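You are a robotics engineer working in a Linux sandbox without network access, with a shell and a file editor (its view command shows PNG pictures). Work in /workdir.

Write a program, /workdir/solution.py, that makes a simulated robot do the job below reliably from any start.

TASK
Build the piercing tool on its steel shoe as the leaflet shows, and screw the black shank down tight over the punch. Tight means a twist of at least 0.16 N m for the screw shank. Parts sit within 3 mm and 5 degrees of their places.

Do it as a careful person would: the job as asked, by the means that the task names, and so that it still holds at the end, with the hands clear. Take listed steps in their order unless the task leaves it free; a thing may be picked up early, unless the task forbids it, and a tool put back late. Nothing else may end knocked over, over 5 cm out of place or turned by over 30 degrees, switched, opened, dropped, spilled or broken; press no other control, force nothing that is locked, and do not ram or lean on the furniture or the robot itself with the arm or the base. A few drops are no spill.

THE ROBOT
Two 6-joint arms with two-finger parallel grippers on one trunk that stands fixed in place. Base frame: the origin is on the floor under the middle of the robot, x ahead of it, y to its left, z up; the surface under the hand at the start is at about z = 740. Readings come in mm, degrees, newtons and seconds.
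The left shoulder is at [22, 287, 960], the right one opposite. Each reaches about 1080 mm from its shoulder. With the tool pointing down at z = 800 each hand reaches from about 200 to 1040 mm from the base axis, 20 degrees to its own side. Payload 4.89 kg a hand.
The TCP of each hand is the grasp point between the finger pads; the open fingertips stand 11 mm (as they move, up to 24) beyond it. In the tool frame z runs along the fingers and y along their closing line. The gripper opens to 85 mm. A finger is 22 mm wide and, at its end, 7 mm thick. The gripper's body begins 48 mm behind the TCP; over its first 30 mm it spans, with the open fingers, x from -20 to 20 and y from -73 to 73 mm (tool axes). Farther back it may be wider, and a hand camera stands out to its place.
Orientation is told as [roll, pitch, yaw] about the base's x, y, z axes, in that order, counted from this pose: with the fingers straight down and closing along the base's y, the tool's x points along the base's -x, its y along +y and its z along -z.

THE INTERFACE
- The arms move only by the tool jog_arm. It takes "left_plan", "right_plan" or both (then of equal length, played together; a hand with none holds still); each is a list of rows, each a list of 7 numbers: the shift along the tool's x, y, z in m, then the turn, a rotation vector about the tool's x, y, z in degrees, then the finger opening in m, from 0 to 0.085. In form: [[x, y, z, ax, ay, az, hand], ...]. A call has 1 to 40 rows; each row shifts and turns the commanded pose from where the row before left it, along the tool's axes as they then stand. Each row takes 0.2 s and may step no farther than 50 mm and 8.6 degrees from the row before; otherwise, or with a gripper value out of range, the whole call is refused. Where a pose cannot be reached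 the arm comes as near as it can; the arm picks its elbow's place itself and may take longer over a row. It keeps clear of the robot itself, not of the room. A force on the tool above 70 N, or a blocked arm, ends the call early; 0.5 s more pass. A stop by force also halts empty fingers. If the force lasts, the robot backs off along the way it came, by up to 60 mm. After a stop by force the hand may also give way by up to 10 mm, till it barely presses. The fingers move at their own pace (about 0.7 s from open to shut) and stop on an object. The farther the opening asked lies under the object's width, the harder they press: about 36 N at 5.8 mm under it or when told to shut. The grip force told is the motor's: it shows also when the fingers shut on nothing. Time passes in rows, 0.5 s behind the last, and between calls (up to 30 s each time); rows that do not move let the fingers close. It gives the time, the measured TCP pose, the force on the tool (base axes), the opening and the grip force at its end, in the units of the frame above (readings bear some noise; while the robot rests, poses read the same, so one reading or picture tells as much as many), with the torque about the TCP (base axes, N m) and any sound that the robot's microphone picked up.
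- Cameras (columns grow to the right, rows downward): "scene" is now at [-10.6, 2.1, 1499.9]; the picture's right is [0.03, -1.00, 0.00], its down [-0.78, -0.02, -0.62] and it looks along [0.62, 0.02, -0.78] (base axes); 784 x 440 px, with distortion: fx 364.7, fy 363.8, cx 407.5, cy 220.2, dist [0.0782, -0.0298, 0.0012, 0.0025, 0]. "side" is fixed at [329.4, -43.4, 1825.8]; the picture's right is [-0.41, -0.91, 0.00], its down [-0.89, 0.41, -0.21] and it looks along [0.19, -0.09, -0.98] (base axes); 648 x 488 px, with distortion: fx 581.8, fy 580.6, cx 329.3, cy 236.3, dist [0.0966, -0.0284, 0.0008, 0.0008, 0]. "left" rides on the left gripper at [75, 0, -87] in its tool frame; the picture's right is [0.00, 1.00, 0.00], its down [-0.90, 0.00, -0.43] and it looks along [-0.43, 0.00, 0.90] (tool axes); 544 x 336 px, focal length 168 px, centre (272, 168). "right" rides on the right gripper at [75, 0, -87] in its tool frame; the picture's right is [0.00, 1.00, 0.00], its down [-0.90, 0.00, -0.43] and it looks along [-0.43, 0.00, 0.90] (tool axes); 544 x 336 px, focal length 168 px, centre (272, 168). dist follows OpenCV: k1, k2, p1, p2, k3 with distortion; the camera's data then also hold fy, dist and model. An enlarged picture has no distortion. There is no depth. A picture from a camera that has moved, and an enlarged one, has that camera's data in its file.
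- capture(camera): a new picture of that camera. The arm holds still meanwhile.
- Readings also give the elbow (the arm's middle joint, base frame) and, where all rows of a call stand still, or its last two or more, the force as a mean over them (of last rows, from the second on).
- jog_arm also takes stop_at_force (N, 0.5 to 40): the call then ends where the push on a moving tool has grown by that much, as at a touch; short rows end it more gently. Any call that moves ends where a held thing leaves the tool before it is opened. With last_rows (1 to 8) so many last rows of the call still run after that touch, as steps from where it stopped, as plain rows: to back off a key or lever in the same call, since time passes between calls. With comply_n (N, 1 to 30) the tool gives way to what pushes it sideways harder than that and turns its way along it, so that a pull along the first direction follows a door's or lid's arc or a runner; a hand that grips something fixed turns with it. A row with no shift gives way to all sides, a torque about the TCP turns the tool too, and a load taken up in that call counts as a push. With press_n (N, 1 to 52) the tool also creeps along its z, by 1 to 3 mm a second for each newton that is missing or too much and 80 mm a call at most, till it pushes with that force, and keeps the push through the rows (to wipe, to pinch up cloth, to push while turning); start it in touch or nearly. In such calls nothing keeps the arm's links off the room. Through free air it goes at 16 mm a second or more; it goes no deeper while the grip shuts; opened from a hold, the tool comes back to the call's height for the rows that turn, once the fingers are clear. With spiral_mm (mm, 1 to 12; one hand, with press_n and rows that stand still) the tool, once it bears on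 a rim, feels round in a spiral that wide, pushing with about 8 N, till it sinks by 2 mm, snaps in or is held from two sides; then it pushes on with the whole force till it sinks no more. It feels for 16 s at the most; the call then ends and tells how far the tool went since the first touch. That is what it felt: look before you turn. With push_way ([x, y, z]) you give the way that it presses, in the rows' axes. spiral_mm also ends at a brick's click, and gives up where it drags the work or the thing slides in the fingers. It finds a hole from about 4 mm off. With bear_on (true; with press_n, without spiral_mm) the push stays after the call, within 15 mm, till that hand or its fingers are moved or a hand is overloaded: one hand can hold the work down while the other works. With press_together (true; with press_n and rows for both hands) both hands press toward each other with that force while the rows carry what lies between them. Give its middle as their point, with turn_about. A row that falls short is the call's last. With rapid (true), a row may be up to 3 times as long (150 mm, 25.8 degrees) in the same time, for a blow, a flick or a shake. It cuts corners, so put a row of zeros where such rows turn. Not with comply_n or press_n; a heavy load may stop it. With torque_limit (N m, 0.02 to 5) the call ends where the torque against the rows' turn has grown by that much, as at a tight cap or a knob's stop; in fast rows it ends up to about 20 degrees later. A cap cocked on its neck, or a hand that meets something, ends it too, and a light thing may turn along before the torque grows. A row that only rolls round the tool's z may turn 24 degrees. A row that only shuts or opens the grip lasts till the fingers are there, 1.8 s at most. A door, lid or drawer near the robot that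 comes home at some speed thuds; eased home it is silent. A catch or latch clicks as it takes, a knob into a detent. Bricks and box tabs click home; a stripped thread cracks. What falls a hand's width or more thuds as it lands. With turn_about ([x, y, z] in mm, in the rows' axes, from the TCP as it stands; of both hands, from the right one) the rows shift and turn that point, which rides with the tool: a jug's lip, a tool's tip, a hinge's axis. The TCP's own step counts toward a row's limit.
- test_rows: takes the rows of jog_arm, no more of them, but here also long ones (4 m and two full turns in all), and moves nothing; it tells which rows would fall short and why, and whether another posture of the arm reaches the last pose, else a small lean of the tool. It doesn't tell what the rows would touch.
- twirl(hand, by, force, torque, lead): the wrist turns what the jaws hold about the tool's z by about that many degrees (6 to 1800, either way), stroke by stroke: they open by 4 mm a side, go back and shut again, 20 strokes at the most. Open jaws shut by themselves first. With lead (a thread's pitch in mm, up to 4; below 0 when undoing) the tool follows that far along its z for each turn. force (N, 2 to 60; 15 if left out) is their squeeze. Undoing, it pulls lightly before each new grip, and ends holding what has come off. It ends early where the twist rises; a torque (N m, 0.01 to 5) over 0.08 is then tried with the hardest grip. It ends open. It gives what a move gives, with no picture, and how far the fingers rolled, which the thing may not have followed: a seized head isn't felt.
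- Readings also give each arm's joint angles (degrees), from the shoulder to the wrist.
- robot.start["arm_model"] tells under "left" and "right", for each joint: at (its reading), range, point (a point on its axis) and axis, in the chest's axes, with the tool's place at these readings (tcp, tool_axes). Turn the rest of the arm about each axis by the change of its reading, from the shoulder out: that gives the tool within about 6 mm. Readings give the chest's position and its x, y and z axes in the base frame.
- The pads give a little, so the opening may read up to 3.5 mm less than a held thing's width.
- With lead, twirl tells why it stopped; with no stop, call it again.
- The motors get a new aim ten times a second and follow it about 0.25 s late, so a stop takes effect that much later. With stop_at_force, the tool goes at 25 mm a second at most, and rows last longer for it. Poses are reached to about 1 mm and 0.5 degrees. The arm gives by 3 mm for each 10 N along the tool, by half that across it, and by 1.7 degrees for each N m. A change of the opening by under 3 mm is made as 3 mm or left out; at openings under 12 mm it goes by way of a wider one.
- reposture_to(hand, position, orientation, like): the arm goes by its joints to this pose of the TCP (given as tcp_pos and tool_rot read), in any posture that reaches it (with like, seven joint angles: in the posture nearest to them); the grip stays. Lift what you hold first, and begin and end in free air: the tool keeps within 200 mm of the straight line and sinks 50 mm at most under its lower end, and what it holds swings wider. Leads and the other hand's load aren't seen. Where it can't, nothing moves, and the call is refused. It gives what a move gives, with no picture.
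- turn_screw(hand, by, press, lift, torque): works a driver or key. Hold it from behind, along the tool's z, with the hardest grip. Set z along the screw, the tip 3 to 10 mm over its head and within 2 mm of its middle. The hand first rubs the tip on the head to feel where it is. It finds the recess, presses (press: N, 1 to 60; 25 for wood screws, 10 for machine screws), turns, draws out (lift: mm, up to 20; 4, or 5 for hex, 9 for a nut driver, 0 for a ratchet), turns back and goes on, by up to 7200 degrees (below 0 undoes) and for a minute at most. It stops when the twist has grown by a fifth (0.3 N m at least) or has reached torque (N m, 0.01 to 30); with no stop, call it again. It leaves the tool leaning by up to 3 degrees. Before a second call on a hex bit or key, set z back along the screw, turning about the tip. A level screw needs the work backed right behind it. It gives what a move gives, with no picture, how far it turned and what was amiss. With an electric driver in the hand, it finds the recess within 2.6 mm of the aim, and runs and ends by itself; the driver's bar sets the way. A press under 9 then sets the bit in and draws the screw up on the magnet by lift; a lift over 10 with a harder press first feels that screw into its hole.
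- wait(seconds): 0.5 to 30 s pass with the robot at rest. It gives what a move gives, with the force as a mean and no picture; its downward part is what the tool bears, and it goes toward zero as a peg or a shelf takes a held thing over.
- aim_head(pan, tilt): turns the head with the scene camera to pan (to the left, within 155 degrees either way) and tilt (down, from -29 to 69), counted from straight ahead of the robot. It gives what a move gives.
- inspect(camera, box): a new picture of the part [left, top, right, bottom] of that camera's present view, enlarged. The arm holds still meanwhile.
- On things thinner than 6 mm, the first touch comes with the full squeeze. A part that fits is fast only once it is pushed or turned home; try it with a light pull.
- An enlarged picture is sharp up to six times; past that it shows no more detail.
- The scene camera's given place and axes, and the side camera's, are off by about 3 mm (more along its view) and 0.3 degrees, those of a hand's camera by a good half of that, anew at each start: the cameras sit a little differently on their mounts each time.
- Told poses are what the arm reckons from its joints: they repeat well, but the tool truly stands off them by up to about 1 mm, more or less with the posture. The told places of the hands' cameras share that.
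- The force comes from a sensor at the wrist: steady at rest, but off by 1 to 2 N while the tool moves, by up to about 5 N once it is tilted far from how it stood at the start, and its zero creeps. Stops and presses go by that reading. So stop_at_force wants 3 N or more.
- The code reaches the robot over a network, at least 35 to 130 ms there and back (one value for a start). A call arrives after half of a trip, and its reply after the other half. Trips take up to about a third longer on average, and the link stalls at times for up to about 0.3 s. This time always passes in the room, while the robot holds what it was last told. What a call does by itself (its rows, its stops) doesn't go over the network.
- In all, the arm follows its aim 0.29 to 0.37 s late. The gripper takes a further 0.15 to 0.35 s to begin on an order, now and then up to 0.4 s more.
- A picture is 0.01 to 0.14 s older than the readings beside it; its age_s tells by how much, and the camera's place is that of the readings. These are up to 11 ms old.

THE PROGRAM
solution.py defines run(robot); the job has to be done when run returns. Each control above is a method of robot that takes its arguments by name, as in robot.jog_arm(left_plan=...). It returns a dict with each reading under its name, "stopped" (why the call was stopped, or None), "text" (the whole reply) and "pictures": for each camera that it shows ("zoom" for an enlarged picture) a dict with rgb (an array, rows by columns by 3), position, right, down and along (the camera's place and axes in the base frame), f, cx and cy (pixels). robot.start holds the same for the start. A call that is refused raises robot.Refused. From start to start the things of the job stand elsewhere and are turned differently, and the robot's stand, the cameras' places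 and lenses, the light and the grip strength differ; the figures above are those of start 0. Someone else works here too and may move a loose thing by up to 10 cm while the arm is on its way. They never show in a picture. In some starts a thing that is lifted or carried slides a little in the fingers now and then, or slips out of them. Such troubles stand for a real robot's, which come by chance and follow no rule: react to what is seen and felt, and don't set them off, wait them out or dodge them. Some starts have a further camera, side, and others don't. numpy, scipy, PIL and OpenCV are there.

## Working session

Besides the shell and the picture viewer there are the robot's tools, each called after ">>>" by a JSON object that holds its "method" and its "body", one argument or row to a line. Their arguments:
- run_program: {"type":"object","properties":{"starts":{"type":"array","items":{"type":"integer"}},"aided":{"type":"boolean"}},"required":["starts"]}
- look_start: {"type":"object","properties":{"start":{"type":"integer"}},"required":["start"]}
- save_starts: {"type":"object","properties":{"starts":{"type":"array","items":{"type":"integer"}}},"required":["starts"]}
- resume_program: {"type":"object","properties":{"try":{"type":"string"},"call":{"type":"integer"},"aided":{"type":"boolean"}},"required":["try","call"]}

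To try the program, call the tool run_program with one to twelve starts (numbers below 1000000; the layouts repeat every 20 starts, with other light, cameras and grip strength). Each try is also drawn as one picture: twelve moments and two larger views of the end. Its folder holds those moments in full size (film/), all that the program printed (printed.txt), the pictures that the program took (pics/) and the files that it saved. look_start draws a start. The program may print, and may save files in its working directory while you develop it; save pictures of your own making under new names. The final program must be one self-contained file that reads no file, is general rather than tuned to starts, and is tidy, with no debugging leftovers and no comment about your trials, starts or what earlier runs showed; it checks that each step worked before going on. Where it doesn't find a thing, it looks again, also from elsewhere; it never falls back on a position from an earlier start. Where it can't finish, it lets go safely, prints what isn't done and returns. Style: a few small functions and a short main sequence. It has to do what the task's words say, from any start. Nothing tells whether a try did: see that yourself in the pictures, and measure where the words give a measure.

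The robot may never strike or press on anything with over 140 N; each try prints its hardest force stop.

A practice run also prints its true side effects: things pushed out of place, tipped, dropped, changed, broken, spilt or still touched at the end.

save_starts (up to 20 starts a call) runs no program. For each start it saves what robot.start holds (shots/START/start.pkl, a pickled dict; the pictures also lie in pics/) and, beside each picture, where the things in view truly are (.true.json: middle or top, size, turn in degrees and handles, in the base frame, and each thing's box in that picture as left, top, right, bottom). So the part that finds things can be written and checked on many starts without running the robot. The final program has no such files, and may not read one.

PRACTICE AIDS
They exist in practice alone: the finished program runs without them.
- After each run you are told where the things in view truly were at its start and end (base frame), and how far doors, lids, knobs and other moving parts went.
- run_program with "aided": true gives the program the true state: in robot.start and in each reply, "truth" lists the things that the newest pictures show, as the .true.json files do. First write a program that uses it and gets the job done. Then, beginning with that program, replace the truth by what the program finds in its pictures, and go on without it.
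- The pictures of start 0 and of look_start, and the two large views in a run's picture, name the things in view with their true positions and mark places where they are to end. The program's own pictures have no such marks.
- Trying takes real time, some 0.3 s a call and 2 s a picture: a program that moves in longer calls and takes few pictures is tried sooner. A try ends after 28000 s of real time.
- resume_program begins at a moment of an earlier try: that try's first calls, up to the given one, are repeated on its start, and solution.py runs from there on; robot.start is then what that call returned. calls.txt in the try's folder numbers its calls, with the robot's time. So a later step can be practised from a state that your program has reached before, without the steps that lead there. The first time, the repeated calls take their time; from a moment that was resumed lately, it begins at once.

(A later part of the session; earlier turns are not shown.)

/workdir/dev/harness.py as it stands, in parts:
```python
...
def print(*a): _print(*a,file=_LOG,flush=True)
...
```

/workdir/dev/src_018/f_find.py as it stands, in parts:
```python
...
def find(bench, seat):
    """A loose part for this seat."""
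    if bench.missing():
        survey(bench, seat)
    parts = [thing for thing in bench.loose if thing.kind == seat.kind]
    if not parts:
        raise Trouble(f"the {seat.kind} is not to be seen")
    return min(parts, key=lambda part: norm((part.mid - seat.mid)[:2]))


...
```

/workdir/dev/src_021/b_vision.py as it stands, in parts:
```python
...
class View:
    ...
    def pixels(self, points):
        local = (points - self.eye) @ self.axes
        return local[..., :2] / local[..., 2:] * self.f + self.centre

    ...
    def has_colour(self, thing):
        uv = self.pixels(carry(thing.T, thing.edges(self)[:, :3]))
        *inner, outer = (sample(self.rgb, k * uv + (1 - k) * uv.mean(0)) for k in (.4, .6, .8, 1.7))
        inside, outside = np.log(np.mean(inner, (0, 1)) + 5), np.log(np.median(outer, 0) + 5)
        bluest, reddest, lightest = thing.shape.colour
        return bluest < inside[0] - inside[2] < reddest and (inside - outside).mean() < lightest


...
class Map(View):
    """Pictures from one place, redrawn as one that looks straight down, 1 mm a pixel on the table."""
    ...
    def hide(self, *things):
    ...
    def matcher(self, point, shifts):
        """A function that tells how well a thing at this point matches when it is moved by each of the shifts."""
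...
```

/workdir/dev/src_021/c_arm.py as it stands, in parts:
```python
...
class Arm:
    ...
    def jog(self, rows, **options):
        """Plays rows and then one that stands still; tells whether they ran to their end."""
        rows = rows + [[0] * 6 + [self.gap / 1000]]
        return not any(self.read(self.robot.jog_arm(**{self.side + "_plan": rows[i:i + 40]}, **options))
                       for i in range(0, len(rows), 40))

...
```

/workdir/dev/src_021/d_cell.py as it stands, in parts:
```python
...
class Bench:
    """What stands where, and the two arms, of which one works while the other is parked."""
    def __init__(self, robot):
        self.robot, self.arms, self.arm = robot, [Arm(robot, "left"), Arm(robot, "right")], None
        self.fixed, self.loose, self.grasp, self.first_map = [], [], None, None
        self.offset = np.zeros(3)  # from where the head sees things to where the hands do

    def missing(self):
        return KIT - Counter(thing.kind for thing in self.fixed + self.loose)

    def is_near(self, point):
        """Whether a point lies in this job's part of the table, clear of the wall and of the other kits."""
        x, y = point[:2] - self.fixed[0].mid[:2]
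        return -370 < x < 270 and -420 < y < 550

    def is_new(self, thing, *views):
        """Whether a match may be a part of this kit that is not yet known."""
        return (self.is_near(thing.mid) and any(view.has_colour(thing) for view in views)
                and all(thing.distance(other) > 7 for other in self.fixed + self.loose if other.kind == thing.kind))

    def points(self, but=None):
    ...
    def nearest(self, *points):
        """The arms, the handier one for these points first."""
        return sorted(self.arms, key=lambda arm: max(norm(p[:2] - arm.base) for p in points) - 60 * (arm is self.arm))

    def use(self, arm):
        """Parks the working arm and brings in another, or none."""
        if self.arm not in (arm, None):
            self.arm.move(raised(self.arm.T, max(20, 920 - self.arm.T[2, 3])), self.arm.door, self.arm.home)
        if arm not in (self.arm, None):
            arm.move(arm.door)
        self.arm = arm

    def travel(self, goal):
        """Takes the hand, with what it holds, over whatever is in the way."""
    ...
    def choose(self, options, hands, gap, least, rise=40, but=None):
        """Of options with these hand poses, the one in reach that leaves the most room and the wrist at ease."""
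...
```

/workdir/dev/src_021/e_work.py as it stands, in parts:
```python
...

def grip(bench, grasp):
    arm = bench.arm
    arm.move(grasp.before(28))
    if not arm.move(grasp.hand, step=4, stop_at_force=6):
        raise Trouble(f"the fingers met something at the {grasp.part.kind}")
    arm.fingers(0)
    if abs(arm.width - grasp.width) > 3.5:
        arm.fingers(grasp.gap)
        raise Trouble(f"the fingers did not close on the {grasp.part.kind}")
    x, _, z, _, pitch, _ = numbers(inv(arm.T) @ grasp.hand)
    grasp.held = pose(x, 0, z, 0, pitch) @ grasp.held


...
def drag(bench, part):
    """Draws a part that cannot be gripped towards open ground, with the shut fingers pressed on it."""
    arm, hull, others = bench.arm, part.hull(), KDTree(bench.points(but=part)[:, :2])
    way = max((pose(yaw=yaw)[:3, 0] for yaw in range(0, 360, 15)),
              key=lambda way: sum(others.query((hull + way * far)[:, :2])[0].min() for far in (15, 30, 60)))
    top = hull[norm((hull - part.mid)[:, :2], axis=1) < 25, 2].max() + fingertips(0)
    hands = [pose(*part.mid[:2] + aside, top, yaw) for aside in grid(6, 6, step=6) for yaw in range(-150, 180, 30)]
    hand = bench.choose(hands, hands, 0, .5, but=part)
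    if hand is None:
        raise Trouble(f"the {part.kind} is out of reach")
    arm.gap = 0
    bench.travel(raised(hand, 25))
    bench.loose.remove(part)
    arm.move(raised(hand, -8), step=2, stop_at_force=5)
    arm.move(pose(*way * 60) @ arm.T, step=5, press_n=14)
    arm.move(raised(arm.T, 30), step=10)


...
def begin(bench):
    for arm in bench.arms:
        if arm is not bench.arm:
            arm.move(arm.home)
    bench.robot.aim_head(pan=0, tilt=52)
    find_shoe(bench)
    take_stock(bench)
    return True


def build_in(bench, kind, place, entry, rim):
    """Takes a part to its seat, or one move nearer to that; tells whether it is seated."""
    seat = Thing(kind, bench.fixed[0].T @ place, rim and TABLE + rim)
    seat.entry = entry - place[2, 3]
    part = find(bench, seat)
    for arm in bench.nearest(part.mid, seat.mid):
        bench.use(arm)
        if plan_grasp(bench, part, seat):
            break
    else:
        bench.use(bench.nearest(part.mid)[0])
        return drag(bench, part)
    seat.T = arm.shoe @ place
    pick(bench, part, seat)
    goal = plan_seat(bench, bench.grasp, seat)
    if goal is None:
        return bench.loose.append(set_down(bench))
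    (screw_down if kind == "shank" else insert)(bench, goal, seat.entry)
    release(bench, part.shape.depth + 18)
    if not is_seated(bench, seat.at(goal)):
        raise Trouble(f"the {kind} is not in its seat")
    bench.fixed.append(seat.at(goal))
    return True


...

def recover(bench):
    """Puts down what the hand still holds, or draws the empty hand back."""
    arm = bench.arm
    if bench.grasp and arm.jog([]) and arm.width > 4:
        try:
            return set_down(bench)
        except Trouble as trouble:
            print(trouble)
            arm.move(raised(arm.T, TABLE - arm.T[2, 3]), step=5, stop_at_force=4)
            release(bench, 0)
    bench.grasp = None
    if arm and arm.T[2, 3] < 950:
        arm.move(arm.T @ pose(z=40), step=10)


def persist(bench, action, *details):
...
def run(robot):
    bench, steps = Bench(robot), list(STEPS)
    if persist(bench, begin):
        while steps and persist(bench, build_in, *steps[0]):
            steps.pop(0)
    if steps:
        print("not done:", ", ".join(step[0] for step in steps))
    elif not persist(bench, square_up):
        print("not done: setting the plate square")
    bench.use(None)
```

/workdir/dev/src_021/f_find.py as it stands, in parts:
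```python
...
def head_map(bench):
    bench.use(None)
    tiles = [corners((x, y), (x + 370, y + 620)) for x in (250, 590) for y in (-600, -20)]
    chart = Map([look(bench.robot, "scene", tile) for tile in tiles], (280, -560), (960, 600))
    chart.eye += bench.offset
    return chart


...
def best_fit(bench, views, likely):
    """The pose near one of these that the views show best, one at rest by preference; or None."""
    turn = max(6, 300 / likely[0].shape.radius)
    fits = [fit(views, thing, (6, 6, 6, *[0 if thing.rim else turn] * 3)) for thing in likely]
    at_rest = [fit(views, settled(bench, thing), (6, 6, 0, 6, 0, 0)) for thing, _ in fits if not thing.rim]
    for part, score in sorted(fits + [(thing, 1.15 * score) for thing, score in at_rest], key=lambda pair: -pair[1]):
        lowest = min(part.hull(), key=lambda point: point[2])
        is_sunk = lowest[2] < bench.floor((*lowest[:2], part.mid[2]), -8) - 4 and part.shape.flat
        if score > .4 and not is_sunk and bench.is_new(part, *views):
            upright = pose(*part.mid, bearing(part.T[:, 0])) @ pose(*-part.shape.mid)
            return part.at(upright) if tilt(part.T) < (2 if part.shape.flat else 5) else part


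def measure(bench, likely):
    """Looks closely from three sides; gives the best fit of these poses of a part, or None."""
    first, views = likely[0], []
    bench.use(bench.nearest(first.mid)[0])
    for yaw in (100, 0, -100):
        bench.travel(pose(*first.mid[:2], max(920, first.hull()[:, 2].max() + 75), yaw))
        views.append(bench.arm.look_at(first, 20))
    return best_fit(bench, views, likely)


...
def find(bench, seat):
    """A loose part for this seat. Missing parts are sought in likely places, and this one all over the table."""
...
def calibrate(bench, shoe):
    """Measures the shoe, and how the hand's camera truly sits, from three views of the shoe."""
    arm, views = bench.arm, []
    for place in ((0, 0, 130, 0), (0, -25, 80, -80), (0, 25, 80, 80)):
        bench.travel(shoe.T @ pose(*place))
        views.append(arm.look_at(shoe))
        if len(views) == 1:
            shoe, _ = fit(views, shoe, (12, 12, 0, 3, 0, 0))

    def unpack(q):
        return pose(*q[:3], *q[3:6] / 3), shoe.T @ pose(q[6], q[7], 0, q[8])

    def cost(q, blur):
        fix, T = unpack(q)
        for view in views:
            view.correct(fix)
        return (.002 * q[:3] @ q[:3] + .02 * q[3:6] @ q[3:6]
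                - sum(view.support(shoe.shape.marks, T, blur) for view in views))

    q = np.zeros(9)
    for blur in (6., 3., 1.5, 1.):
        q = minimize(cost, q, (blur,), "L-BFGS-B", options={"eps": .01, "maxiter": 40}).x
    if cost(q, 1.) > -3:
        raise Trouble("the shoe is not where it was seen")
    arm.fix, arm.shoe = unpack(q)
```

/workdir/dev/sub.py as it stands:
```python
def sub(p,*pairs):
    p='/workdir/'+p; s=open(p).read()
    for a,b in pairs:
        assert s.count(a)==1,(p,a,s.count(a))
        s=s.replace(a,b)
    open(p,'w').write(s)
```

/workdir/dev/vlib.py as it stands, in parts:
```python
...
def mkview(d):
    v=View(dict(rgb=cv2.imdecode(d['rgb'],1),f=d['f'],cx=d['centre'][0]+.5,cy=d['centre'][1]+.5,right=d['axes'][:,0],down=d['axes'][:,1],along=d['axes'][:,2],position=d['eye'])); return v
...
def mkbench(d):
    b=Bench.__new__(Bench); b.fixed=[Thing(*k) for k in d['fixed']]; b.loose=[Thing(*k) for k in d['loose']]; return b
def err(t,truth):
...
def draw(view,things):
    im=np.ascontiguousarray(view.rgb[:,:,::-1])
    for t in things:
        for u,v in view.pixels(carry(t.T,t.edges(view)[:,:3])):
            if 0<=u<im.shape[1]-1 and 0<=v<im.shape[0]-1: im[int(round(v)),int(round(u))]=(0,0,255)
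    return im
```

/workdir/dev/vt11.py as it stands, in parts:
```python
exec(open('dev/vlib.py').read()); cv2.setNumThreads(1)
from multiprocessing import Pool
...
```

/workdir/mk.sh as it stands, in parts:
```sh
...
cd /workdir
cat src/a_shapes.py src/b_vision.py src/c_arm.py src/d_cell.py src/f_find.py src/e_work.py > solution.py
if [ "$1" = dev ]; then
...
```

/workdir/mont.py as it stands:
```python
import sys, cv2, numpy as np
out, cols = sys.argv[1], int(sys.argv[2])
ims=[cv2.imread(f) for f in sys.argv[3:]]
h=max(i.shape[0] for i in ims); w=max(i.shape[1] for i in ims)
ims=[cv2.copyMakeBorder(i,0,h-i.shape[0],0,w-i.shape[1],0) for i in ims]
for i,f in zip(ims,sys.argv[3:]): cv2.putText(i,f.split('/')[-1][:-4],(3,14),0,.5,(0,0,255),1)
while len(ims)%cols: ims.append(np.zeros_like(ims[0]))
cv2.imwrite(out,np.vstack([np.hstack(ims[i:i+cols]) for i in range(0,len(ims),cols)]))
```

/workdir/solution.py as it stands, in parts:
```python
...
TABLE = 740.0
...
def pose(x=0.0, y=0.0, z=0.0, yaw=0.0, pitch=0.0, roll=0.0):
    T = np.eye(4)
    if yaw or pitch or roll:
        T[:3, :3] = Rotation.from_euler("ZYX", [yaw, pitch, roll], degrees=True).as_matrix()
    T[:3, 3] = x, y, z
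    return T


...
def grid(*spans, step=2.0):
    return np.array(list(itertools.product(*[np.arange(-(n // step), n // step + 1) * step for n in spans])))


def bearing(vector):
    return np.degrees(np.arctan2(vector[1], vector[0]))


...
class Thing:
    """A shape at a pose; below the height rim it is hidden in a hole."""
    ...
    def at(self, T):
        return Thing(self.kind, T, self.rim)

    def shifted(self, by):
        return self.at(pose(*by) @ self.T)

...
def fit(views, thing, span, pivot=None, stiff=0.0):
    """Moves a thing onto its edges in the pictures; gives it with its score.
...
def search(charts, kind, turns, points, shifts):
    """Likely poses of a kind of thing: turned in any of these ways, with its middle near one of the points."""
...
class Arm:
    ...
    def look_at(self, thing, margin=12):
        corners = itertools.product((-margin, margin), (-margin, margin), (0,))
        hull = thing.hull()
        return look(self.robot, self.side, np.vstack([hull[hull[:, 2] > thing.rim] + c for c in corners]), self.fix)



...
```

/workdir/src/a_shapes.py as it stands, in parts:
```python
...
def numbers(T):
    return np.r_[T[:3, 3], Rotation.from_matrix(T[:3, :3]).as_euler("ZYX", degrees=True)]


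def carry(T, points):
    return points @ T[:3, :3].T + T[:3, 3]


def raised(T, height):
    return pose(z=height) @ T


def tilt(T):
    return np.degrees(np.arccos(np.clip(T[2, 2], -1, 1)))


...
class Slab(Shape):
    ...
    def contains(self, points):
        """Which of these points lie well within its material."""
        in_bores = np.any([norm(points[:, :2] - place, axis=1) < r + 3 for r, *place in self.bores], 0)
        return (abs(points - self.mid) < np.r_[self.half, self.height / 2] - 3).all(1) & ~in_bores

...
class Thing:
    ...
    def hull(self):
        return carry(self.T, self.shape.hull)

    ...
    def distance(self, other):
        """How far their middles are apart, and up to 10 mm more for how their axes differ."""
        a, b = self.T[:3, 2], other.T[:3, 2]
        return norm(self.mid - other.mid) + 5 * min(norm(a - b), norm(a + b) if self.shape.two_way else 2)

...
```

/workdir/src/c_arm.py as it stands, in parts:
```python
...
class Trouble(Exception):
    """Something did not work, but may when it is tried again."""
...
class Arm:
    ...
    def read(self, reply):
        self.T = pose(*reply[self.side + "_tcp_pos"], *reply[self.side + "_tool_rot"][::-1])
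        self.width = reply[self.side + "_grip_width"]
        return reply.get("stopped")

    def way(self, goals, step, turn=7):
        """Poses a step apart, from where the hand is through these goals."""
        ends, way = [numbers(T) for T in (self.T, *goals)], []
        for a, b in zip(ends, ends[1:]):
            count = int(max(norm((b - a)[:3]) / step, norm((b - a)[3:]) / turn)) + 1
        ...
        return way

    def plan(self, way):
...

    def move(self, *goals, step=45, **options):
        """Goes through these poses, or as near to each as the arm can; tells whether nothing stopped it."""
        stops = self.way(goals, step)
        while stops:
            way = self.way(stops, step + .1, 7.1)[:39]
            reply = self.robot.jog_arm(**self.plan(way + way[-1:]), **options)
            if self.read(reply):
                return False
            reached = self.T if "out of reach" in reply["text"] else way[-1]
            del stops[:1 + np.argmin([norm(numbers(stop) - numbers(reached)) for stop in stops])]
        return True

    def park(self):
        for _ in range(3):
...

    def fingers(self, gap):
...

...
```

```bash
cd /workdir && python3 - <<'E'
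exec(open('dev/sub.py').read())
sub('src/c_arm.py',
('''            way = self.way(stops, step + .1, 7.1)[:39]
            reply = self.robot.jog_arm(**self.plan(way + way[-1:]), **options)
            if self.read(reply):
                return False
            reached = self.T if "out of reach" in reply["text"] else way[-1]
            del stops[:1 + np.argmin([norm(numbers(stop) - numbers(reached)) for stop in stops])]
''','''            way = self.way(stops, step + .1, 7.1) + stops[-1:]
            reply = self.robot.jog_arm(**self.plan(way[:40]), **options)
            if self.read(reply):
                return False
            if len(way) <= 40 and "out of reach" not in reply["text"]:
                break
            del stops[:1 + np.argmin([norm(numbers(stop) - numbers(self.T)) for stop in stops])]
'''))
sub('src/d_cell.py',
('''        """Parks the working arm and brings in another, or none."""
        if self.arm not in (arm, None):
            self.arm.move(raised(self.arm.T, max(20, 920 - self.arm.T[2, 3])), self.arm.door, self.arm.home)
''','''        """Brings in this arm, or none, and parks the rest."""
        for other in self.arms:
            if other is not arm:
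                other.park()
'''),
('''        return (self.is_near(thing.mid) and any(view.has_colour(thing) for view in views)
                and all(thing.distance(other) > 7 for other in self.fixed + self.loose if other.kind == thing.kind))
''','''        known, hull = self.fixed + self.loose, thing.hull()
        return (self.is_near(thing.mid) and any(view.has_colour(thing) for view in views)
                and all(thing.distance(other) > 7 for other in known if other.kind == thing.kind)
                and all(other.shape.contains(carry(inv(other.T), hull)).mean() < .2 for other in known if other.shape.flat))
'''))
sub('src/e_work.py',
('''    for arm in bench.arms:
        if arm is not bench.arm:
            arm.move(arm.home)
''',''),
('''    if bench.grasp and arm.jog([]) and arm.width > 4:
''','''    if bench.grasp:
        arm.fingers(0)
    if bench.grasp and arm.width > 4:
'''),
('''    hand = bench.choose(hands, hands, 0, .5, but=part)
    if hand is None:
        raise Trouble(f"the {part.kind} is out of reach")
''','''    hand = bench.choose(hands, hands, 0, .5, but=part)
    if hand is None:
        bench.loose.remove(part)
        raise Trouble(f"the {part.kind} is out of reach")
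'''),
('''    bench.use(None)
''','''    persist(bench, withdraw)
'''),
('''def recover(bench):''','''def withdraw(bench):
    bench.use(None)
    return True


def recover(bench):'''))
E
export OMP_NUM_THREADS=1; time python3 dev/b23.py
```

```text
bush scores [0.62, 0.72, 0.72, 0.73, 0.75] false [0.6, 0.75, 0.75, 0.79] err [1.7, 1.7, 2.1, 2.2, 2.2] t 17
button scores [0.62, 0.68, 0.73, 0.74, 0.76] false [0.29, 0.3, 0.32, 0.32] err [1.4, 1.6, 1.7, 1.7, 1.8] t 16
pillar scores [0.43, 0.49, 0.5, 0.51, 0.53] false [0.38, 0.39, 0.47, 0.6] err [1.2, 1.3, 1.4, 2.2, 48.9] t 17
   BAD pillar 4-06 90 48.9 0.6 0.6 12
pin scores [0.57, 0.59, 0.65, 0.69, 0.7] false [0.24, 0.26, 0.3, 0.39] err [1.0, 1.3, 2.1, 2.2, 2.4] t 8
punch scores [0.6, 0.63, 0.65, 0.67, 0.7] false [0.33, 0.35, 0.38, 0.56] err [1.1, 1.3, 1.6, 1.9, 1.9] t 15
shank scores [0.62, 0.63, 0.64, 0.65, 0.66] false [0.25, 0.26, 0.27, 0.32] err [0.8, 1.0, 1.1, 1.3, 1.3] t 14
spring scores [0.56, 0.59, 0.59, 0.59, 0.6] false [0.42, 0.43, 0.44, 0.48] err [1.2, 1.3, 1.5, 1.5, 1.7] t 9
real	7m34.757s
user	14m45.044s
sys	0m9.346s
```

```bash
cd /workdir && python3 - <<'E'
exec(open('dev/sub.py').read())
sub('src/d_cell.py',
('''        self.offset = np.zeros(3)  # from where the head sees things to where the hands do
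''','''        self.offset = np.zeros(3)  # from where the head sees things to where the hands do
        self.in_vain = []  # the parts reached for since the fingers last closed on one
'''),
('''        known, hull = self.fixed + self.loose, thing.hull()
        return (self.is_near(thing.mid) and any(view.has_colour(thing) for view in views)
                and all(thing.distance(other) > 7 for other in known if other.kind == thing.kind)
                and all(other.shape.contains(carry(inv(other.T), hull)).mean() < .2 for other in known if other.shape.flat))
''','''        known, hull = self.fixed + self.loose, thing.hull()
        sunk = (other.shape.contains(carry(inv(other.T), hull)).mean() for other in known if other.shape.flat)
        return (self.is_near(thing.mid) and any(view.has_colour(thing) for view in views)
                and all(thing.distance(other) > 7 for other in known if other.kind == thing.kind)
                and sum(thing.distance(other) < 15 for other in self.in_vain) < 3 and max(sunk) < .2)
'''))
sub('src/f_find.py',
('if score > .4 and not is_sunk','if score > .45 and not is_sunk'),
('''def measure(bench, likely):
    """Looks closely from three sides; gives the best fit of these poses of a part, or None."""
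    first, views = likely[0], []
    bench.use(bench.nearest(first.mid)[0])
    for yaw in (100, 0, -100):
        bench.travel(pose(*first.mid[:2], max(920, first.hull()[:, 2].max() + 75), yaw))
        views.append(bench.arm.look_at(first, 20))
    return best_fit(bench, views, likely)
''','''def surround(bench, thing):
    """Close views of a thing from three sides."""
    bench.use(bench.nearest(thing.mid)[0])
    for yaw in (100, 0, -100):
        bench.travel(pose(*thing.mid[:2], max(920, thing.hull()[:, 2].max() + 75), yaw))
        yield bench.arm.look_at(thing, 20)


def measure(bench, likely):
    """Looks closely; gives the best fit of these poses of a part, or None."""
    return best_fit(bench, list(surround(bench, likely[0])), likely)
'''),
('''    arm.fix, arm.shoe = unpack(q)
''','''    arm.fix, arm.shoe = unpack(q)


def follow_shoe(bench):
    """Measures the shoe anew; if it has been moved, then so has all that is built on it."""
    shoe = bench.fixed[0]
    turns = [pose(yaw=bearing(shoe.T[:, 0]) + yaw) for yaw in range(-30, 31, 2)]
    likely = search([head_map(bench)], "shoe", turns, [shoe.mid], grid(110, 110, 0))[0]
    views = list(surround(bench, likely))
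    seen, score = fit(views, likely, (6, 6, 0, 3, 0, 0))
    if score > max(.4, 1.5 * np.mean([view.score(shoe.at(bench.arm.shoe)) for view in views])):
        move = seen.T @ inv(bench.arm.shoe)
        bench.fixed = [thing if thing.kind == "leaflet" else thing.at(move @ thing.T) for thing in bench.fixed]
        for arm in bench.arms:
            arm.shoe = move @ arm.shoe
'''))
sub('src/e_work.py',
('''    seat = Thing(kind, bench.fixed[0].T @ place, rim and TABLE + rim)
''','''    if bench.missing():
        follow_shoe(bench)
    seat = Thing(kind, bench.fixed[0].T @ place, rim and TABLE + rim)
'''),
('''    part = find(bench, seat)
''','''    part = find(bench, seat)
    bench.in_vain.append(part)
'''),
('''    grip(bench, grasp)
    if part.kind''','''    grip(bench, grasp)
    bench.in_vain.clear()
    if part.kind'''))
sub('dev/vlib.py',("b=Bench.__new__(Bench);","b=Bench.__new__(Bench); b.in_vain=[];"))
E
cat > dev/t_shoe.py <<'E'

# practice: the shoe is pushed, and later the belief about it is spoiled
_build2=build_in
_done=set()
def build_in(bench,kind,*a):
    if kind in _PUSH and kind not in _done:
        _done.add(kind); d=np.array([*_PUSH[kind],0.]); S=bench.fixed[0].T
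        if norm(d)<8:
            for arm in bench.arms: arm.shoe=pose(*d)@arm.shoe
            bench.fixed=[t if t.kind=='leaflet' else t.shifted(d) for t in bench.fixed]; print('SPOIL',d)
        else:
            arm=bench.nearest(S[:3,3])[0]; bench.use(arm); arm.gap=0
            top=S@pose(-35,0,25+24); bench.travel(raised(top,30)); arm.move(raised(top,-8),step=2,stop_at_force=5)
            arm.move(pose(*d)@arm.T,step=4,press_n=45); arm.move(raised(arm.T,40)); print('PUSHED',d)
    return _build2(bench,kind,*a)
_follow=follow_shoe
def follow_shoe(bench):
    T=bench.fixed[0].T; _follow(bench); print('  SHOE moved by',(numbers(bench.fixed[0].T)-numbers(T)).round(1))
E
./mk.sh dev && echo "_PUSH=dict(pillar=(-20,15),plate=(4,-4),punch=(-4,4))" >> solution.py && cat dev/t_shoe.py >> solution.py
```

```text
1330 solution.py
```

>>> {"method": "run_program", "body": {
  "starts": [33,34],
  "aided": true
}}

```text
start 33: the program ran to its end; ended at 1573 s after 850 calls; force stops 0; side effects: none; picture: runs/023_start33/film.png
truly, at the start (base frame, mm): die button middle [598.0, 130.0, 752.0], turned 166.0 degrees; stop pin middle [837.0, 52.0, 775.0], turned -91.0 degrees; stripper plate middle [604.0, 257.0, 746.0], turned 64.0 degrees; guide pillar middle [840.0, 178.0, 802.0], turned -91.0 degrees; die spring middle [789.0, -175.0, 756.0], turned 160.0 degrees; guide bush middle [818.0, -55.0, 751.0], turned 121.0 degrees; guide pillar middle [839.0, 136.0, 802.0], turned -91.0 degrees; die spring middle [701.0, 87.0, 756.0], turned 129.0 degrees; guide bush middle [542.0, -321.0, 751.0], turned -5.0 degrees; punch plate middle [793.0, -304.0, 751.0], turned 58.0 degrees; piercing punch middle [838.0, 94.0, 783.0], turned -91.0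 degrees; screw shank middle [498.0, -245.0, 757.0], turned 135.0 degrees; die shoe middle [685.0, -75.0, 753.0], turned -90.0 degrees; pillar block middle [839.0, 115.0, 755.0], turned -91.0 degrees; core pin middle [615.0, 639.0, 779.0], turned -90.0 degrees
truly, at the end (base frame, mm): die button middle [685.0, -75.0, 767.0], turned 167.0 degrees; stop pin middle [715.0, -101.0, 766.0], turned -16.0 degrees; stripper plate middle [685.0, -75.0, 785.0], turned -90.0 degrees; guide pillar middle [685.0, -20.0, 802.0], turned -90.0 degrees; die spring middle [685.0, -130.0, 807.0], turned 155.0 degrees; guide bush middle [685.0, -129.0, 835.0], turned 113.0 degrees; guide pillar middle [685.0, -130.0, 802.0], turned -139.0 degrees; die spring middle [685.0, -19.0, 807.0], turned -50.0 degrees; guide bush middle [686.0, -19.0, 835.0], turned 147.0 degrees; punch plate middle [685.0, -74.0, 834.0], turned -91.0 degrees; piercing punch middle [685.0, -74.0, 820.0], turned -88.0 degrees; screw shank middle [685.0, -74.0, 861.0], turned 170.0 degrees; flanged casing middle [515.0, 830.0, 757.0], turned -90.0 degrees; clamp ring middle [515.0, 705.0, 748.0], turned -70.0 degrees; scrap tray middle [630.0, -945.0, 754.0], turned -90.0 degrees; core pin middle [615.0, 639.0, 779.0], turned -90.0 degrees
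5 troubles; []

start 34: the program ran to its end; ended at 6227 s after 1923 calls; force stops 0; side effects: none; picture: runs/023_start34/film.png
truly, at the start (base frame, mm): die button middle [626.0, 237.0, 752.0], turned -60.0 degrees; stop pin middle [653.0, 30.0, 775.0], turned -106.0 degrees; stripper plate middle [494.0, 147.0, 746.0], turned 128.0 degrees; guide pillar middle [687.0, 152.0, 802.0], turned -106.0 degrees; die spring middle [715.0, 311.0, 756.0], turned 168.0 degrees; guide bush middle [785.0, 24.0, 751.0], turned -50.0 degrees; guide pillar middle [676.0, 111.0, 802.0], turned -106.0 degrees; die spring middle [553.0, -75.0, 756.0], turned 2.0 degrees; guide bush middle [491.0, -426.0, 751.0], turned 149.0 degrees; punch plate middle [647.0, -344.0, 751.0], turned 57.0 degrees; piercing punch middle [664.0, 71.0, 783.0], turned -106.0 degrees; screw shank middle [770.0, -383.0, 757.0], turned 143.0 degrees; pillar block middle [670.0, 91.0, 755.0], turned -106.0 degrees; die shoe middle [635.0, -125.0, 753.0], turned -90.0 degrees; core pin middle [565.0, 589.0, 779.0], turned -90.0 degrees; pin block middle [565.0, 610.0, 753.0], turned -90.0 degrees
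truly, at the end (base frame, mm): die button middle [634.0, -124.0, 767.0], turned -64.0 degrees; stop pin middle [665.0, -150.0, 766.0], turned -150.0 degrees; stripper plate middle [634.0, -124.0, 785.0], turned -91.0 degrees; guide pillar middle [636.0, -70.0, 802.0], turned -112.0 degrees; die spring middle [636.0, -70.0, 807.0], turned 170.0 degrees; guide bush middle [635.0, -180.0, 835.0], turned -57.0 degrees; guide pillar middle [634.0, -180.0, 802.0], turned -133.0 degrees; die spring middle [634.0, -179.0, 807.0], turned -1.0 degrees; guide bush middle [637.0, -70.0, 835.0], turned 139.0 degrees; punch plate middle [636.0, -125.0, 834.0], turned 89.0 degrees; piercing punch middle [610.0, -116.0, 812.0], turned -58.0 degrees; screw shank middle [770.0, -383.0, 757.0], turned 143.0 degrees; scrap tray middle [580.0, -995.0, 754.0], turned -90.0 degrees; clamp ring middle [465.0, 655.0, 748.0], turned -70.0 degrees; new punch middle [685.0, -971.0, 790.0], turned -90.0 degrees; punch collar middle [585.0, -665.0, 747.0], turned -90.0 degrees
9 troubles; ['not done: punch, shank']
```

```bash
cd /workdir; for r in 023_start33 023_start34; do echo == $r; grep -E "SPOIL|PUSHED|SHOE|follow_shoe shoe|TROUBLE|^=====|EXAM.*YES|CRASH" runs/$r/log.txt | cut -c1-170 | awk '/^=====/{h=$0;next} {if(h){print h;h=""} print}' | head -70; done
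```

```text
== 023_start33
===== button #63
PUSHED [-20.  15.   0.]
===== spring #159
  EXAM#193 spring YES 0.60 [ 686 -131  802] tilt 0 err=[-0.2  0.1  0.4] tilt=4 0.60@4 0.39@0
===== spring #193
TROUBLE <run_path>.Trouble: the arm was stopped on its way
===== spring #208
  FIT#227 follow_shoe shoe 0.40 [685.  -74.8 740. ] tilt 0 yaw 0.2 moved=[2.5 0.5 0. ] err=[-0.  -0.2  0.5] tilt=0
  SHOE moved by [0. 0. 0. 0. 0. 0.]
  EXAM#255 spring YES 0.64 [694  34 755] tilt 90 err=[0.1 0.9 0. ] tilt=90 0.64@90 0.63@90 0.62@90 0.62@90 0.62@90
===== spring #273
SPOIL [ 4. -4.  0.]
===== bush #352
  EXAM#402 bush YES 0.77 [687 -19 836] tilt 0 err=[-0.3 -0.1 -0.4] tilt=0 0.77@0
TROUBLE <run_path>.Trouble: the bush is not in its seat
===== bush #403
  FIT#422 follow_shoe shoe 0.29 [684.9 -74.9 740. ] tilt 0 yaw 0.2 moved=[2.4 0.4 0. ] err=[ 0.1 -0.1  0.5] tilt=0
  SHOE moved by [0. 0. 0. 0. 0. 0.]
  EXAM#468 bush YES 0.77 [687 -19 836] tilt 0 err=[-0.4 -0.2  0.3] tilt=0 0.77@0
TROUBLE <run_path>.Trouble: the bush is out of reach
===== bush #470
  FIT#489 follow_shoe shoe 0.29 [685. -75. 740.] tilt 0 yaw 0.0 moved=[2.4 0.3 0. ] err=[ 0.  -0.   0.5] tilt=0
  SHOE moved by [0. 0. 0. 0. 0. 0.]
  EXAM#548 bush YES 0.75 [687 -19 836] tilt 0 err=[-0.4 -0.3 -0.2] tilt=0 0.75@0
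TROUBLE <run_path>.Trouble: the arm was stopped on its way
===== bush #563
  FIT#582 follow_shoe shoe 0.27 [685.  -75.1 740. ] tilt 0 yaw 0.2 moved=[2.5 0.2 0. ] err=[-0.   0.1  0.5] tilt=0
  SHOE moved by [0. 0. 0. 0. 0. 0.]
  EXAM#610 bush YES 0.70 [656  49 754] tilt 73 err=[ 0.7  0.8 -0.3] tilt=73 0.70@73 0.69@73 0.35@90 0.33@90 0.24@105
===== bush #645
  EXAM#678 bush YES 0.74 [688 -20 836] tilt 0 err=[-0.2  0.1 -0. ] tilt=0 0.74@0
SPOIL [-4.  4.  0.]
===== shank #721
TROUBLE <run_path>.Trouble: the arm was stopped on its way
===== shank #736
  FIT#755 follow_shoe shoe 0.27 [685.1 -74.8 740. ] tilt 0 yaw 0.0 moved=[2.6 0.4 0. ] err=[-0.1 -0.2  0.5] tilt=0
  SHOE moved by [0. 0. 0. 0. 0. 0.]
  EXAM#783 shank YES 0.65 [610 -21 757] tilt 102 err=[ 0.6 -0.8  0. ] tilt=102 0.65@103 0.65@103 0.64@102 0.64@102 0.64@102
== 023_start34
===== button #63
PUSHED [-20.  15.   0.]
===== spring #192
SPOIL [ 4. -4.  0.]
===== plate #215
TROUBLE <run_path>.Trouble: the plate is not where it was seen
===== plate #225
  FIT#244 follow_shoe shoe 0.40 [ 634.6 -123.8  740. ] tilt 0 yaw -0.7 moved=[2.5 1.5 0. ] err=[-0.6 -0.2  0.5] tilt=0
  SHOE moved by [-4.9  4.8 -0.  -0.6  0.   0. ]
  EXAM#272 plate YES 0.90 [ 595 -353  747] tilt 0 err=[-0.5 -0.2  0. ] tilt=0 0.90@0 0.90@0 0.90@1 0.90@0 0.90@0
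===== bush #314
SPOIL [-4.  4.  0.]
===== punch #335
TROUBLE <run_path>.Trouble: the punch is not in its seat
===== punch #383
  FIT#402 follow_shoe shoe 0.25 [ 634.5 -124.   740. ] tilt 0 yaw -0.8 moved=[3.3 0.4 0. ] err=[-0.5  0.   0.5] tilt=0
  SHOE moved by [0. 0. 0. 0. 0. 0.]
  EXAM#430 punch YES 0.79 [ 578 -118  766] tilt 123 err=[-0.2 -0.   0. ] tilt=123 0.79@123 0.71@120 0.29@87 0.29@87 0.29@87
===== punch #464
TROUBLE <run_path>.Trouble: the punch does not go in
===== punch #513
  FIT#532 follow_shoe shoe 0.26 [ 634.4 -124.   740. ] tilt 0 yaw -0.7 moved=[3.3 2.4 0. ] err=[-0.4  0.   0.5] tilt=0
  SHOE moved by [0. 0. 0. 0. 0. 0.]
  EXAM#685 punch YES 0.82 [ 441 -119  776] tilt 0 err=[-0.6 -0.5  0.5] tilt=0 0.82@0 0.82@0 0.54@21 0.39@33 0.23@177
TROUBLE <run_path>.Trouble: the punch does not go in
===== punch #737
  FIT#756 follow_shoe shoe 0.27 [ 634.5 -123.9  740. ] tilt 0 yaw -0.7 moved=[3.3 0.5 0. ] err=[-0.5 -0.1  0.5] tilt=0
  SHOE moved by [0. 0. 0. 0. 0. 0.]
  EXAM#784 punch YES 0.46 [ 443 -106  781] tilt 22 err=[ -4.2 -12.6  -4.5] tilt=0 WRONG 0.46@22 0.34@34 0.32@37 0.31@37 0.07@0
TROUBLE <run_path>.Trouble: the punch is not in its seat
===== punch #818
  FIT#837 follow_shoe shoe 0.27 [ 634.6 -123.8  740. ] tilt 0 yaw -0.8 moved=[3.4 0.6 0. ] err=[-0.6 -0.2  0.5] tilt=0
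  SHOE moved by [0. 0. 0. 0. 0. 0.]
TROUBLE <run_path>.Trouble: the punch is not to be seen
===== punch #1081
  FIT#1100 follow_shoe shoe 0.26 [ 634.6 -124.1  740. ] tilt 0 yaw -0.7 moved=[3.4 0.3 0. ] err=[-0.6  0.1  0.5] tilt=0
  SHOE moved by [0. 0. 0. 0. 0. 0.]
TROUBLE <run_path>.Trouble: the punch is not to be seen
===== punch #1362
  FIT#1381 follow_shoe shoe 0.26 [ 634.6 -124.   740. ] tilt 0 yaw -0.7 moved=[3.4 0.5 0. ] err=[-0.6 -0.   0.5] tilt=0
  SHOE moved by [0. 0. 0. 0. 0. 0.]
TROUBLE <run_path>.Trouble: the punch is not to be seen
===== punch #1641
  FIT#1660 follow_shoe shoe 0.26 [ 634.5 -123.9  740. ] tilt 0 yaw -0.7 moved=[3.3 0.5 0. ] err=[-0.5 -0.1  0.5] tilt=0
  SHOE moved by [0. 0. 0. 0. 0. 0.]
TROUBLE <run_path>.Trouble: the punch is not to be seen
```

```bash
cd /workdir && awk '/===== punch #737/{b=1} b' runs/023_start34/log.txt | grep -v "hand_map\|measure>travel\|use>move\|surround" | cut -c1-190 | head -64; ls runs/023_start34 | grep -E "^(wide|exam)0(8|9)" | head -30
```

```text
===== punch #737
   #738 r t=1672 _shoe>follow_shoe>head_map>use>park>move p=[449.6, -850.6, 1080.0] r=[0.0, -0.2, -29.7] F=[0.3, 0.4, -0.9] w=25.2 
 MAP#746 (280, -560) (960, 600) missing {'punch': 1}
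  FIT#756 follow_shoe shoe 0.27 [ 634.5 -123.9  740. ] tilt 0 yaw -0.7 moved=[3.3 0.5 0. ] err=[-0.5 -0.1  0.5] tilt=0
  SHOE moved by [0. 0. 0. 0. 0. 0.]
   #757 r t=1697 ces>likely_places>head_map>use>park>move p=[450.0, -850.3, 1078.2] r=[0.3, 0.0, -30.0] F=[1.1, 0.5, -0.6] w=25.2 
 MAP#765 (280, -560) (960, 600) missing {'punch': 1}
  STOCK punch
  LOOK [ 444. -121.] {'punch': 1}
  MATCH punch 0.46 [ 447 -101  782] 32 | 0.45 [ 444 -140  784] 37 err=[ -7.9 -18.2  -5.3] tilt=0 WRONG (37 s)
  EXAM#784 punch YES 0.46 [ 443 -106  781] tilt 22 err=[ -4.2 -12.6  -4.5] tilt=0 WRONG 0.46@22 0.34@34 0.32@37 0.31@37 0.07@0
  examine took 42 s
   #789 r t=1766 pick>approach>travel>move p=[434.3, -137.9, 861.6] r=[-0.1, -22.0, 73.8] F=[0.9, -0.2, -0.9] w=28.4 
  FIT#791 approach punch 0.32 [446.9 -94.9 747.2] tilt 22 yaw 74.1 moved=[-0.1 -1.7  0. ] err=[ -4.2 -10.9  -4.5] tilt=0 WRONG
  GRASP punch tilt 22 hand [ 438 -126  828   74  -22    0] rest 0 width 14 direct True gap 28
   #792 r t=1768 pick>grip>grip>move p=[436.5, -131.3, 842.4] r=[-0.2, -21.5, 74.3] F=[1.0, -0.2, -0.8] w=28.4 
   #793 r t=1769 pick>grip>grip>move p=[438.0, -126.9, 827.8] r=[-0.1, -22.0, 74.3] F=[0.4, -0.2, -0.6] w=28.4 
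   #794 r t=1770 pick>grip>grip>fingers p=[438.0, -126.8, 827.8] r=[-0.1, -22.0, 74.3] F=[0.6, -0.1, -0.5] w=14.0 
   #795 r t=1772 pick>move p=[437.9, -126.7, 858.3] r=[-0.1, -21.9, 74.3] F=[1.4, 0.0, -1.0] w=14.0 
   #797 r t=1776 insert>bring>travel>move p=[629.8, -120.2, 956.7] r=[0.1, -0.1, -0.6] F=[0.3, 0.5, -1.2] w=14.0 
  FIT#799 bring punch 0.44 [ 623.3 -119.4  870.2] tilt 6 yaw -0.6 moved=[-3.3  0.6  0.5] err=[-9.2 -0.5 -1. ] tilt=22 WRONG
   #800 r t=1778 insert>bring>move p=[628.0, -120.3, 936.4] r=[0.2, -5.9, -1.1] F=[0.4, 1.5, -1.2] w=14.0 
   #801 r t=1781 insert>lower>move p=[628.4, -120.1, 923.7] r=[0.2, -5.8, -1.1] F=[0.2, 0.0, -1.2] w=14.0 STOP9 (right hand): force by as much as was asked; the commanded pose 
   #802 r t=1787 insert>lower>move p=[628.1, -120.2, 876.9] r=[0.2, -5.7, -1.1] F=[-1.4, 1.1, 0.5] w=13.7 STOP26 (right hand): force by as much as was asked; the commanded pose
   #803 r t=1804 insert>feel p=[617.7, -117.4, 870.1] r=[0.4, -6.0, -1.1] F=[-1.0, 0.3, -0.1] w=13.7 STOP5 (right hand): it sank and bears again, or is held from two sides
   #804 r t=1805 insert>lower>move p=[617.5, -117.2, 870.0] r=[0.3, -6.0, -1.1] F=[-0.3, 0.3, 0.0] w=13.7 STOP3 (right hand): force by as much as was asked; the commanded pose 
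   #805 r t=1807 release>fingers p=[617.5, -117.2, 870.0] r=[0.3, -6.0, -1.1] F=[0.5, -0.1, -0.8] w=25.6 
   #806 r t=1808 release>move p=[614.0, -117.2, 898.5] r=[0.3, -6.0, -1.1] F=[0.9, 0.6, -1.3] w=25.6 
  FIT#808 is_seated punch 0.21 [ 629.8 -119.9  782.9] tilt 0 yaw -0.7 moved=[-0.7 -0.1 -0.1] err=[-19.8   3.9  -7.9] tilt=2 WRONG
  EXAM#817 punch no 0.16 [ 635 -122  815] tilt 0 err=[-25.4   6.4  -3.4] tilt=2  0.16@0
the punch is not in its seat
TROUBLE <run_path>.Trouble: the punch is not in its seat
   #818 r t=1824 recover>recover>move p=[630.8, -119.8, 972.2] r=[0.0, 0.1, -99.7] F=[0.5, 0.3, -0.6] w=25.6 
===== punch #818
   #819 r t=1830 _shoe>follow_shoe>head_map>use>park>move p=[449.4, -849.4, 1083.0] r=[-0.1, -0.1, -30.0] F=[0.1, 0.8, -1.6] w=25.6 
 MAP#827 (280, -560) (960, 600) missing {'punch': 1}
  FIT#837 follow_shoe shoe 0.27 [ 634.6 -123.8  740. ] tilt 0 yaw -0.8 moved=[3.4 0.6 0. ] err=[-0.6 -0.2  0.5] tilt=0
  SHOE moved by [0. 0. 0. 0. 0. 0.]
   #838 r t=1854 ces>likely_places>head_map>use>park>move p=[451.0, -850.8, 1079.3] r=[-0.1, 0.1, -29.8] F=[0.5, 0.9, -0.4] w=25.6 
 MAP#846 (280, -560) (960, 600) missing {'punch': 1}
  STOCK punch
  LOOK [ 494. -428.] {'punch': 1}
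  MATCH punch  NONE (36 s)
  examine took 36 s
  LOOK [509. 121.] {'punch': 1}
   #857 r t=1907 find>examine>examine>use>park>move p=[449.9, -849.6, 1080.8] r=[-0.1, 0.0, -29.8] F=[0.4, 0.8, -1.1] w=25.6 
  MATCH punch  NONE (32 s)
  examine took 32 s
  LOOK [ 679. -120.] {'punch': 1}
   #868 l t=1959 find>examine>examine>use>park>move p=[449.0, 850.4, 1078.5] r=[-0.4, 0.1, 30.1] F=[0.7, -0.7, 0.5] w=42.1 
  MATCH punch  NONE (70 s)
  examine took 71 s
  LOOK [458. 181.] {'punch': 1}
   #879 r t=2011 find>examine>examine>use>park>move p=[450.8, -850.7, 1077.8] r=[0.4, 0.2, -30.0] F=[0.1, 1.0, -0.2] w=25.6 
  MATCH punch  NONE (38 s)
  examine took 38 s
  LOOK [698. 303.] {'punch': 1}
  MATCH punch  NONE (41 s)
  examine took 41 s
  LOOK [ 559. -120.] {'punch': 1}
   #899 l t=2109 find>examine>examine>use>park>move p=[448.3, 849.9, 1078.8] r=[0.1, -0.2, 29.9] F=[0.7, -1.4, 0.8] w=42.1 
  MATCH punch  NONE (88 s)
  examine took 89 s
  LOOK [ 729. -120.] {'punch': 1}
exam0817.pkl
exam0817_0.jpg
exam0817_1.jpg
exam0817_2.jpg
wide0856.pkl
wide0867.pkl
wide0878.pkl
wide0889.pkl
wide0898.pkl
wide0909.pkl
wide0918.pkl
wide0927.pkl
wide0938.pkl
wide0949.pkl
wide0958.pkl
wide0967.pkl
wide0976.pkl
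wide0987.pkl
wide0998.pkl
```

```bash
cd /workdir && python3 mont.py /tmp/m.png 3 runs/023_start34/exam0817_*.jpg runs/023_start34/exam0784_*.jpg
```

```text
(no output)
```

View /tmp/m.png

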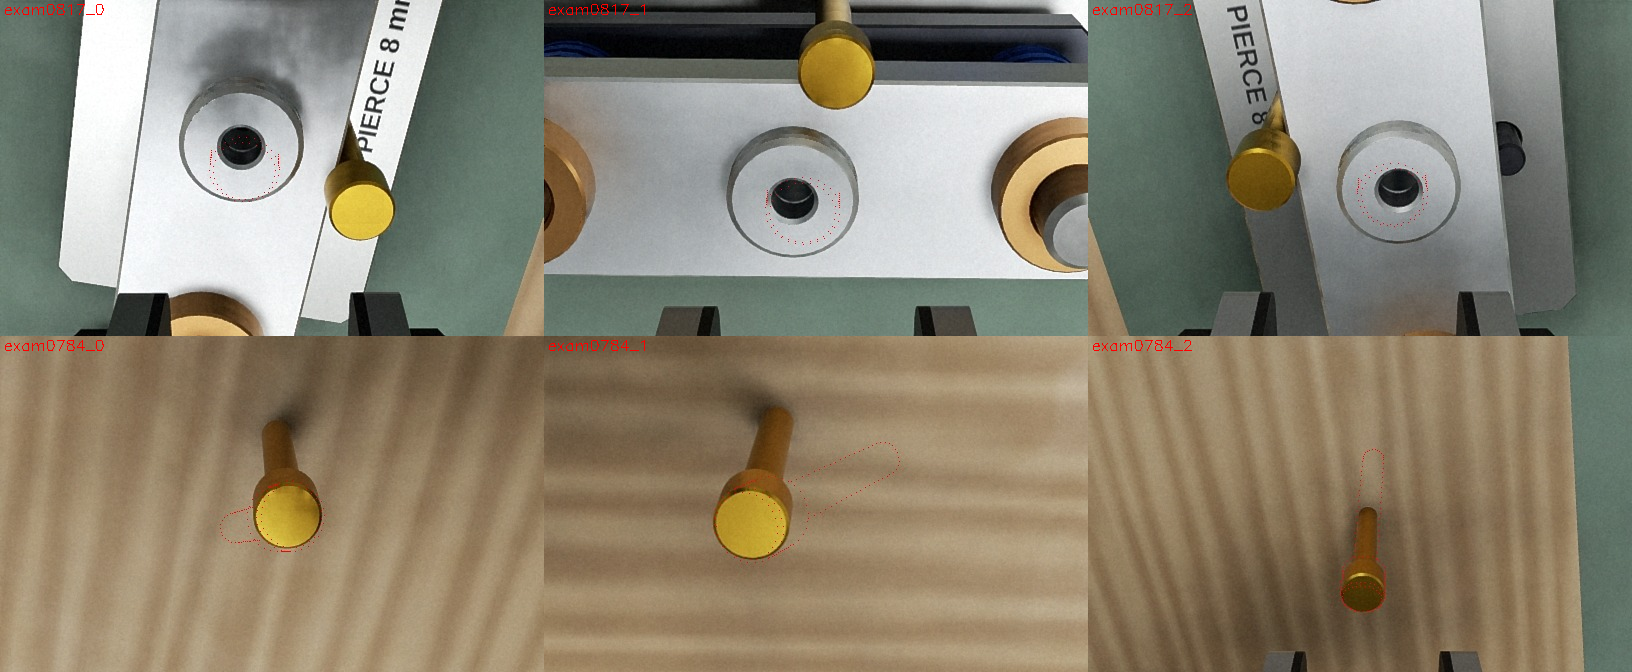

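```bash
cd /workdir && ls runs/023_start34/wide07* && cat > dev/t_w.py <<'E'
exec(open('dev/vlib.py').read()); cv2.setNumThreads(1)
def load(f):
    d=pickle.load(open(f,'rb')); b=mkbench(d)
    charts=[Map([mkview(v) for v in m['views']],m['low'],m['high']) for m in d['maps']]
    for c in charts: c.hide(*b.fixed,*b.loose)
    return d,b,charts
if __name__=='__main__':
  ims=[]
  for f,mid in (('runs/023_start34/wide0878.pkl',(610,-116,812)),('runs/023_start34/wide0784.pkl',(439,-119,777))):
    d,b,charts=load(f); G=Thing('punch',pose(*mid)@pose(z=-37)); G,s=fit(charts,G,(3,3,3,0,3,3))
    print(f,G.mid.round(1),tilt(G.T),s,[round(c.score(G,1.,c.open),2) for c in charts],[round(c.score(G,1.6,c.open),2) for c in charts],[c.has_colour(G) for c in charts],b.is_new(G,*charts))
    ms=[c.matcher(G.mid,np.zeros((1,3)))(G) for c in charts]; print(' match',ms)
    for c in charts:
        u,v=c.pixels(G.mid).astype(int); im=draw(c,[G]); im[c.open==0]//=2; ims.append(cv2.resize(im[v-60:v+60,u-60:u+60],None,fx=4,fy=4,interpolation=cv2.INTER_NEAREST))
  cv2.imwrite('/tmp/m.png',np.vstack([np.hstack(ims[:3]),np.hstack(ims[3:])]))
E
OMP_NUM_THREADS=1 python3 dev/t_w.py
```

```text
runs/023_start34/wide0784.pkl
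runs/023_start34/wide0878.pkl [ 609.7 -116.1  811.7] 0.7533605883981203 0.5996169176948728 [np.float64(0.39), np.float64(0.4), np.float64(0.44)] [np.float64(0.39), np.float64(0.38), np.float64(0.42)] [np.True_, np.False_, np.True_] True
 match [array([0.3439384], dtype=float32), array([0.3450954], dtype=float32), array([0.39087418], dtype=float32)]
runs/023_start34/wide0784.pkl [ 440.  -118.9  776.9] 0.1470835052862304 0.7789142953141655 [np.float64(0.7), np.float64(0.83), np.float64(0.81)] [np.float64(0.74), np.float64(0.83), np.float64(0.8)] [np.True_, np.True_, np.True_] True
 match [array([0.8167176], dtype=float32), array([0.818269], dtype=float32), array([0.7840202], dtype=float32)]
```

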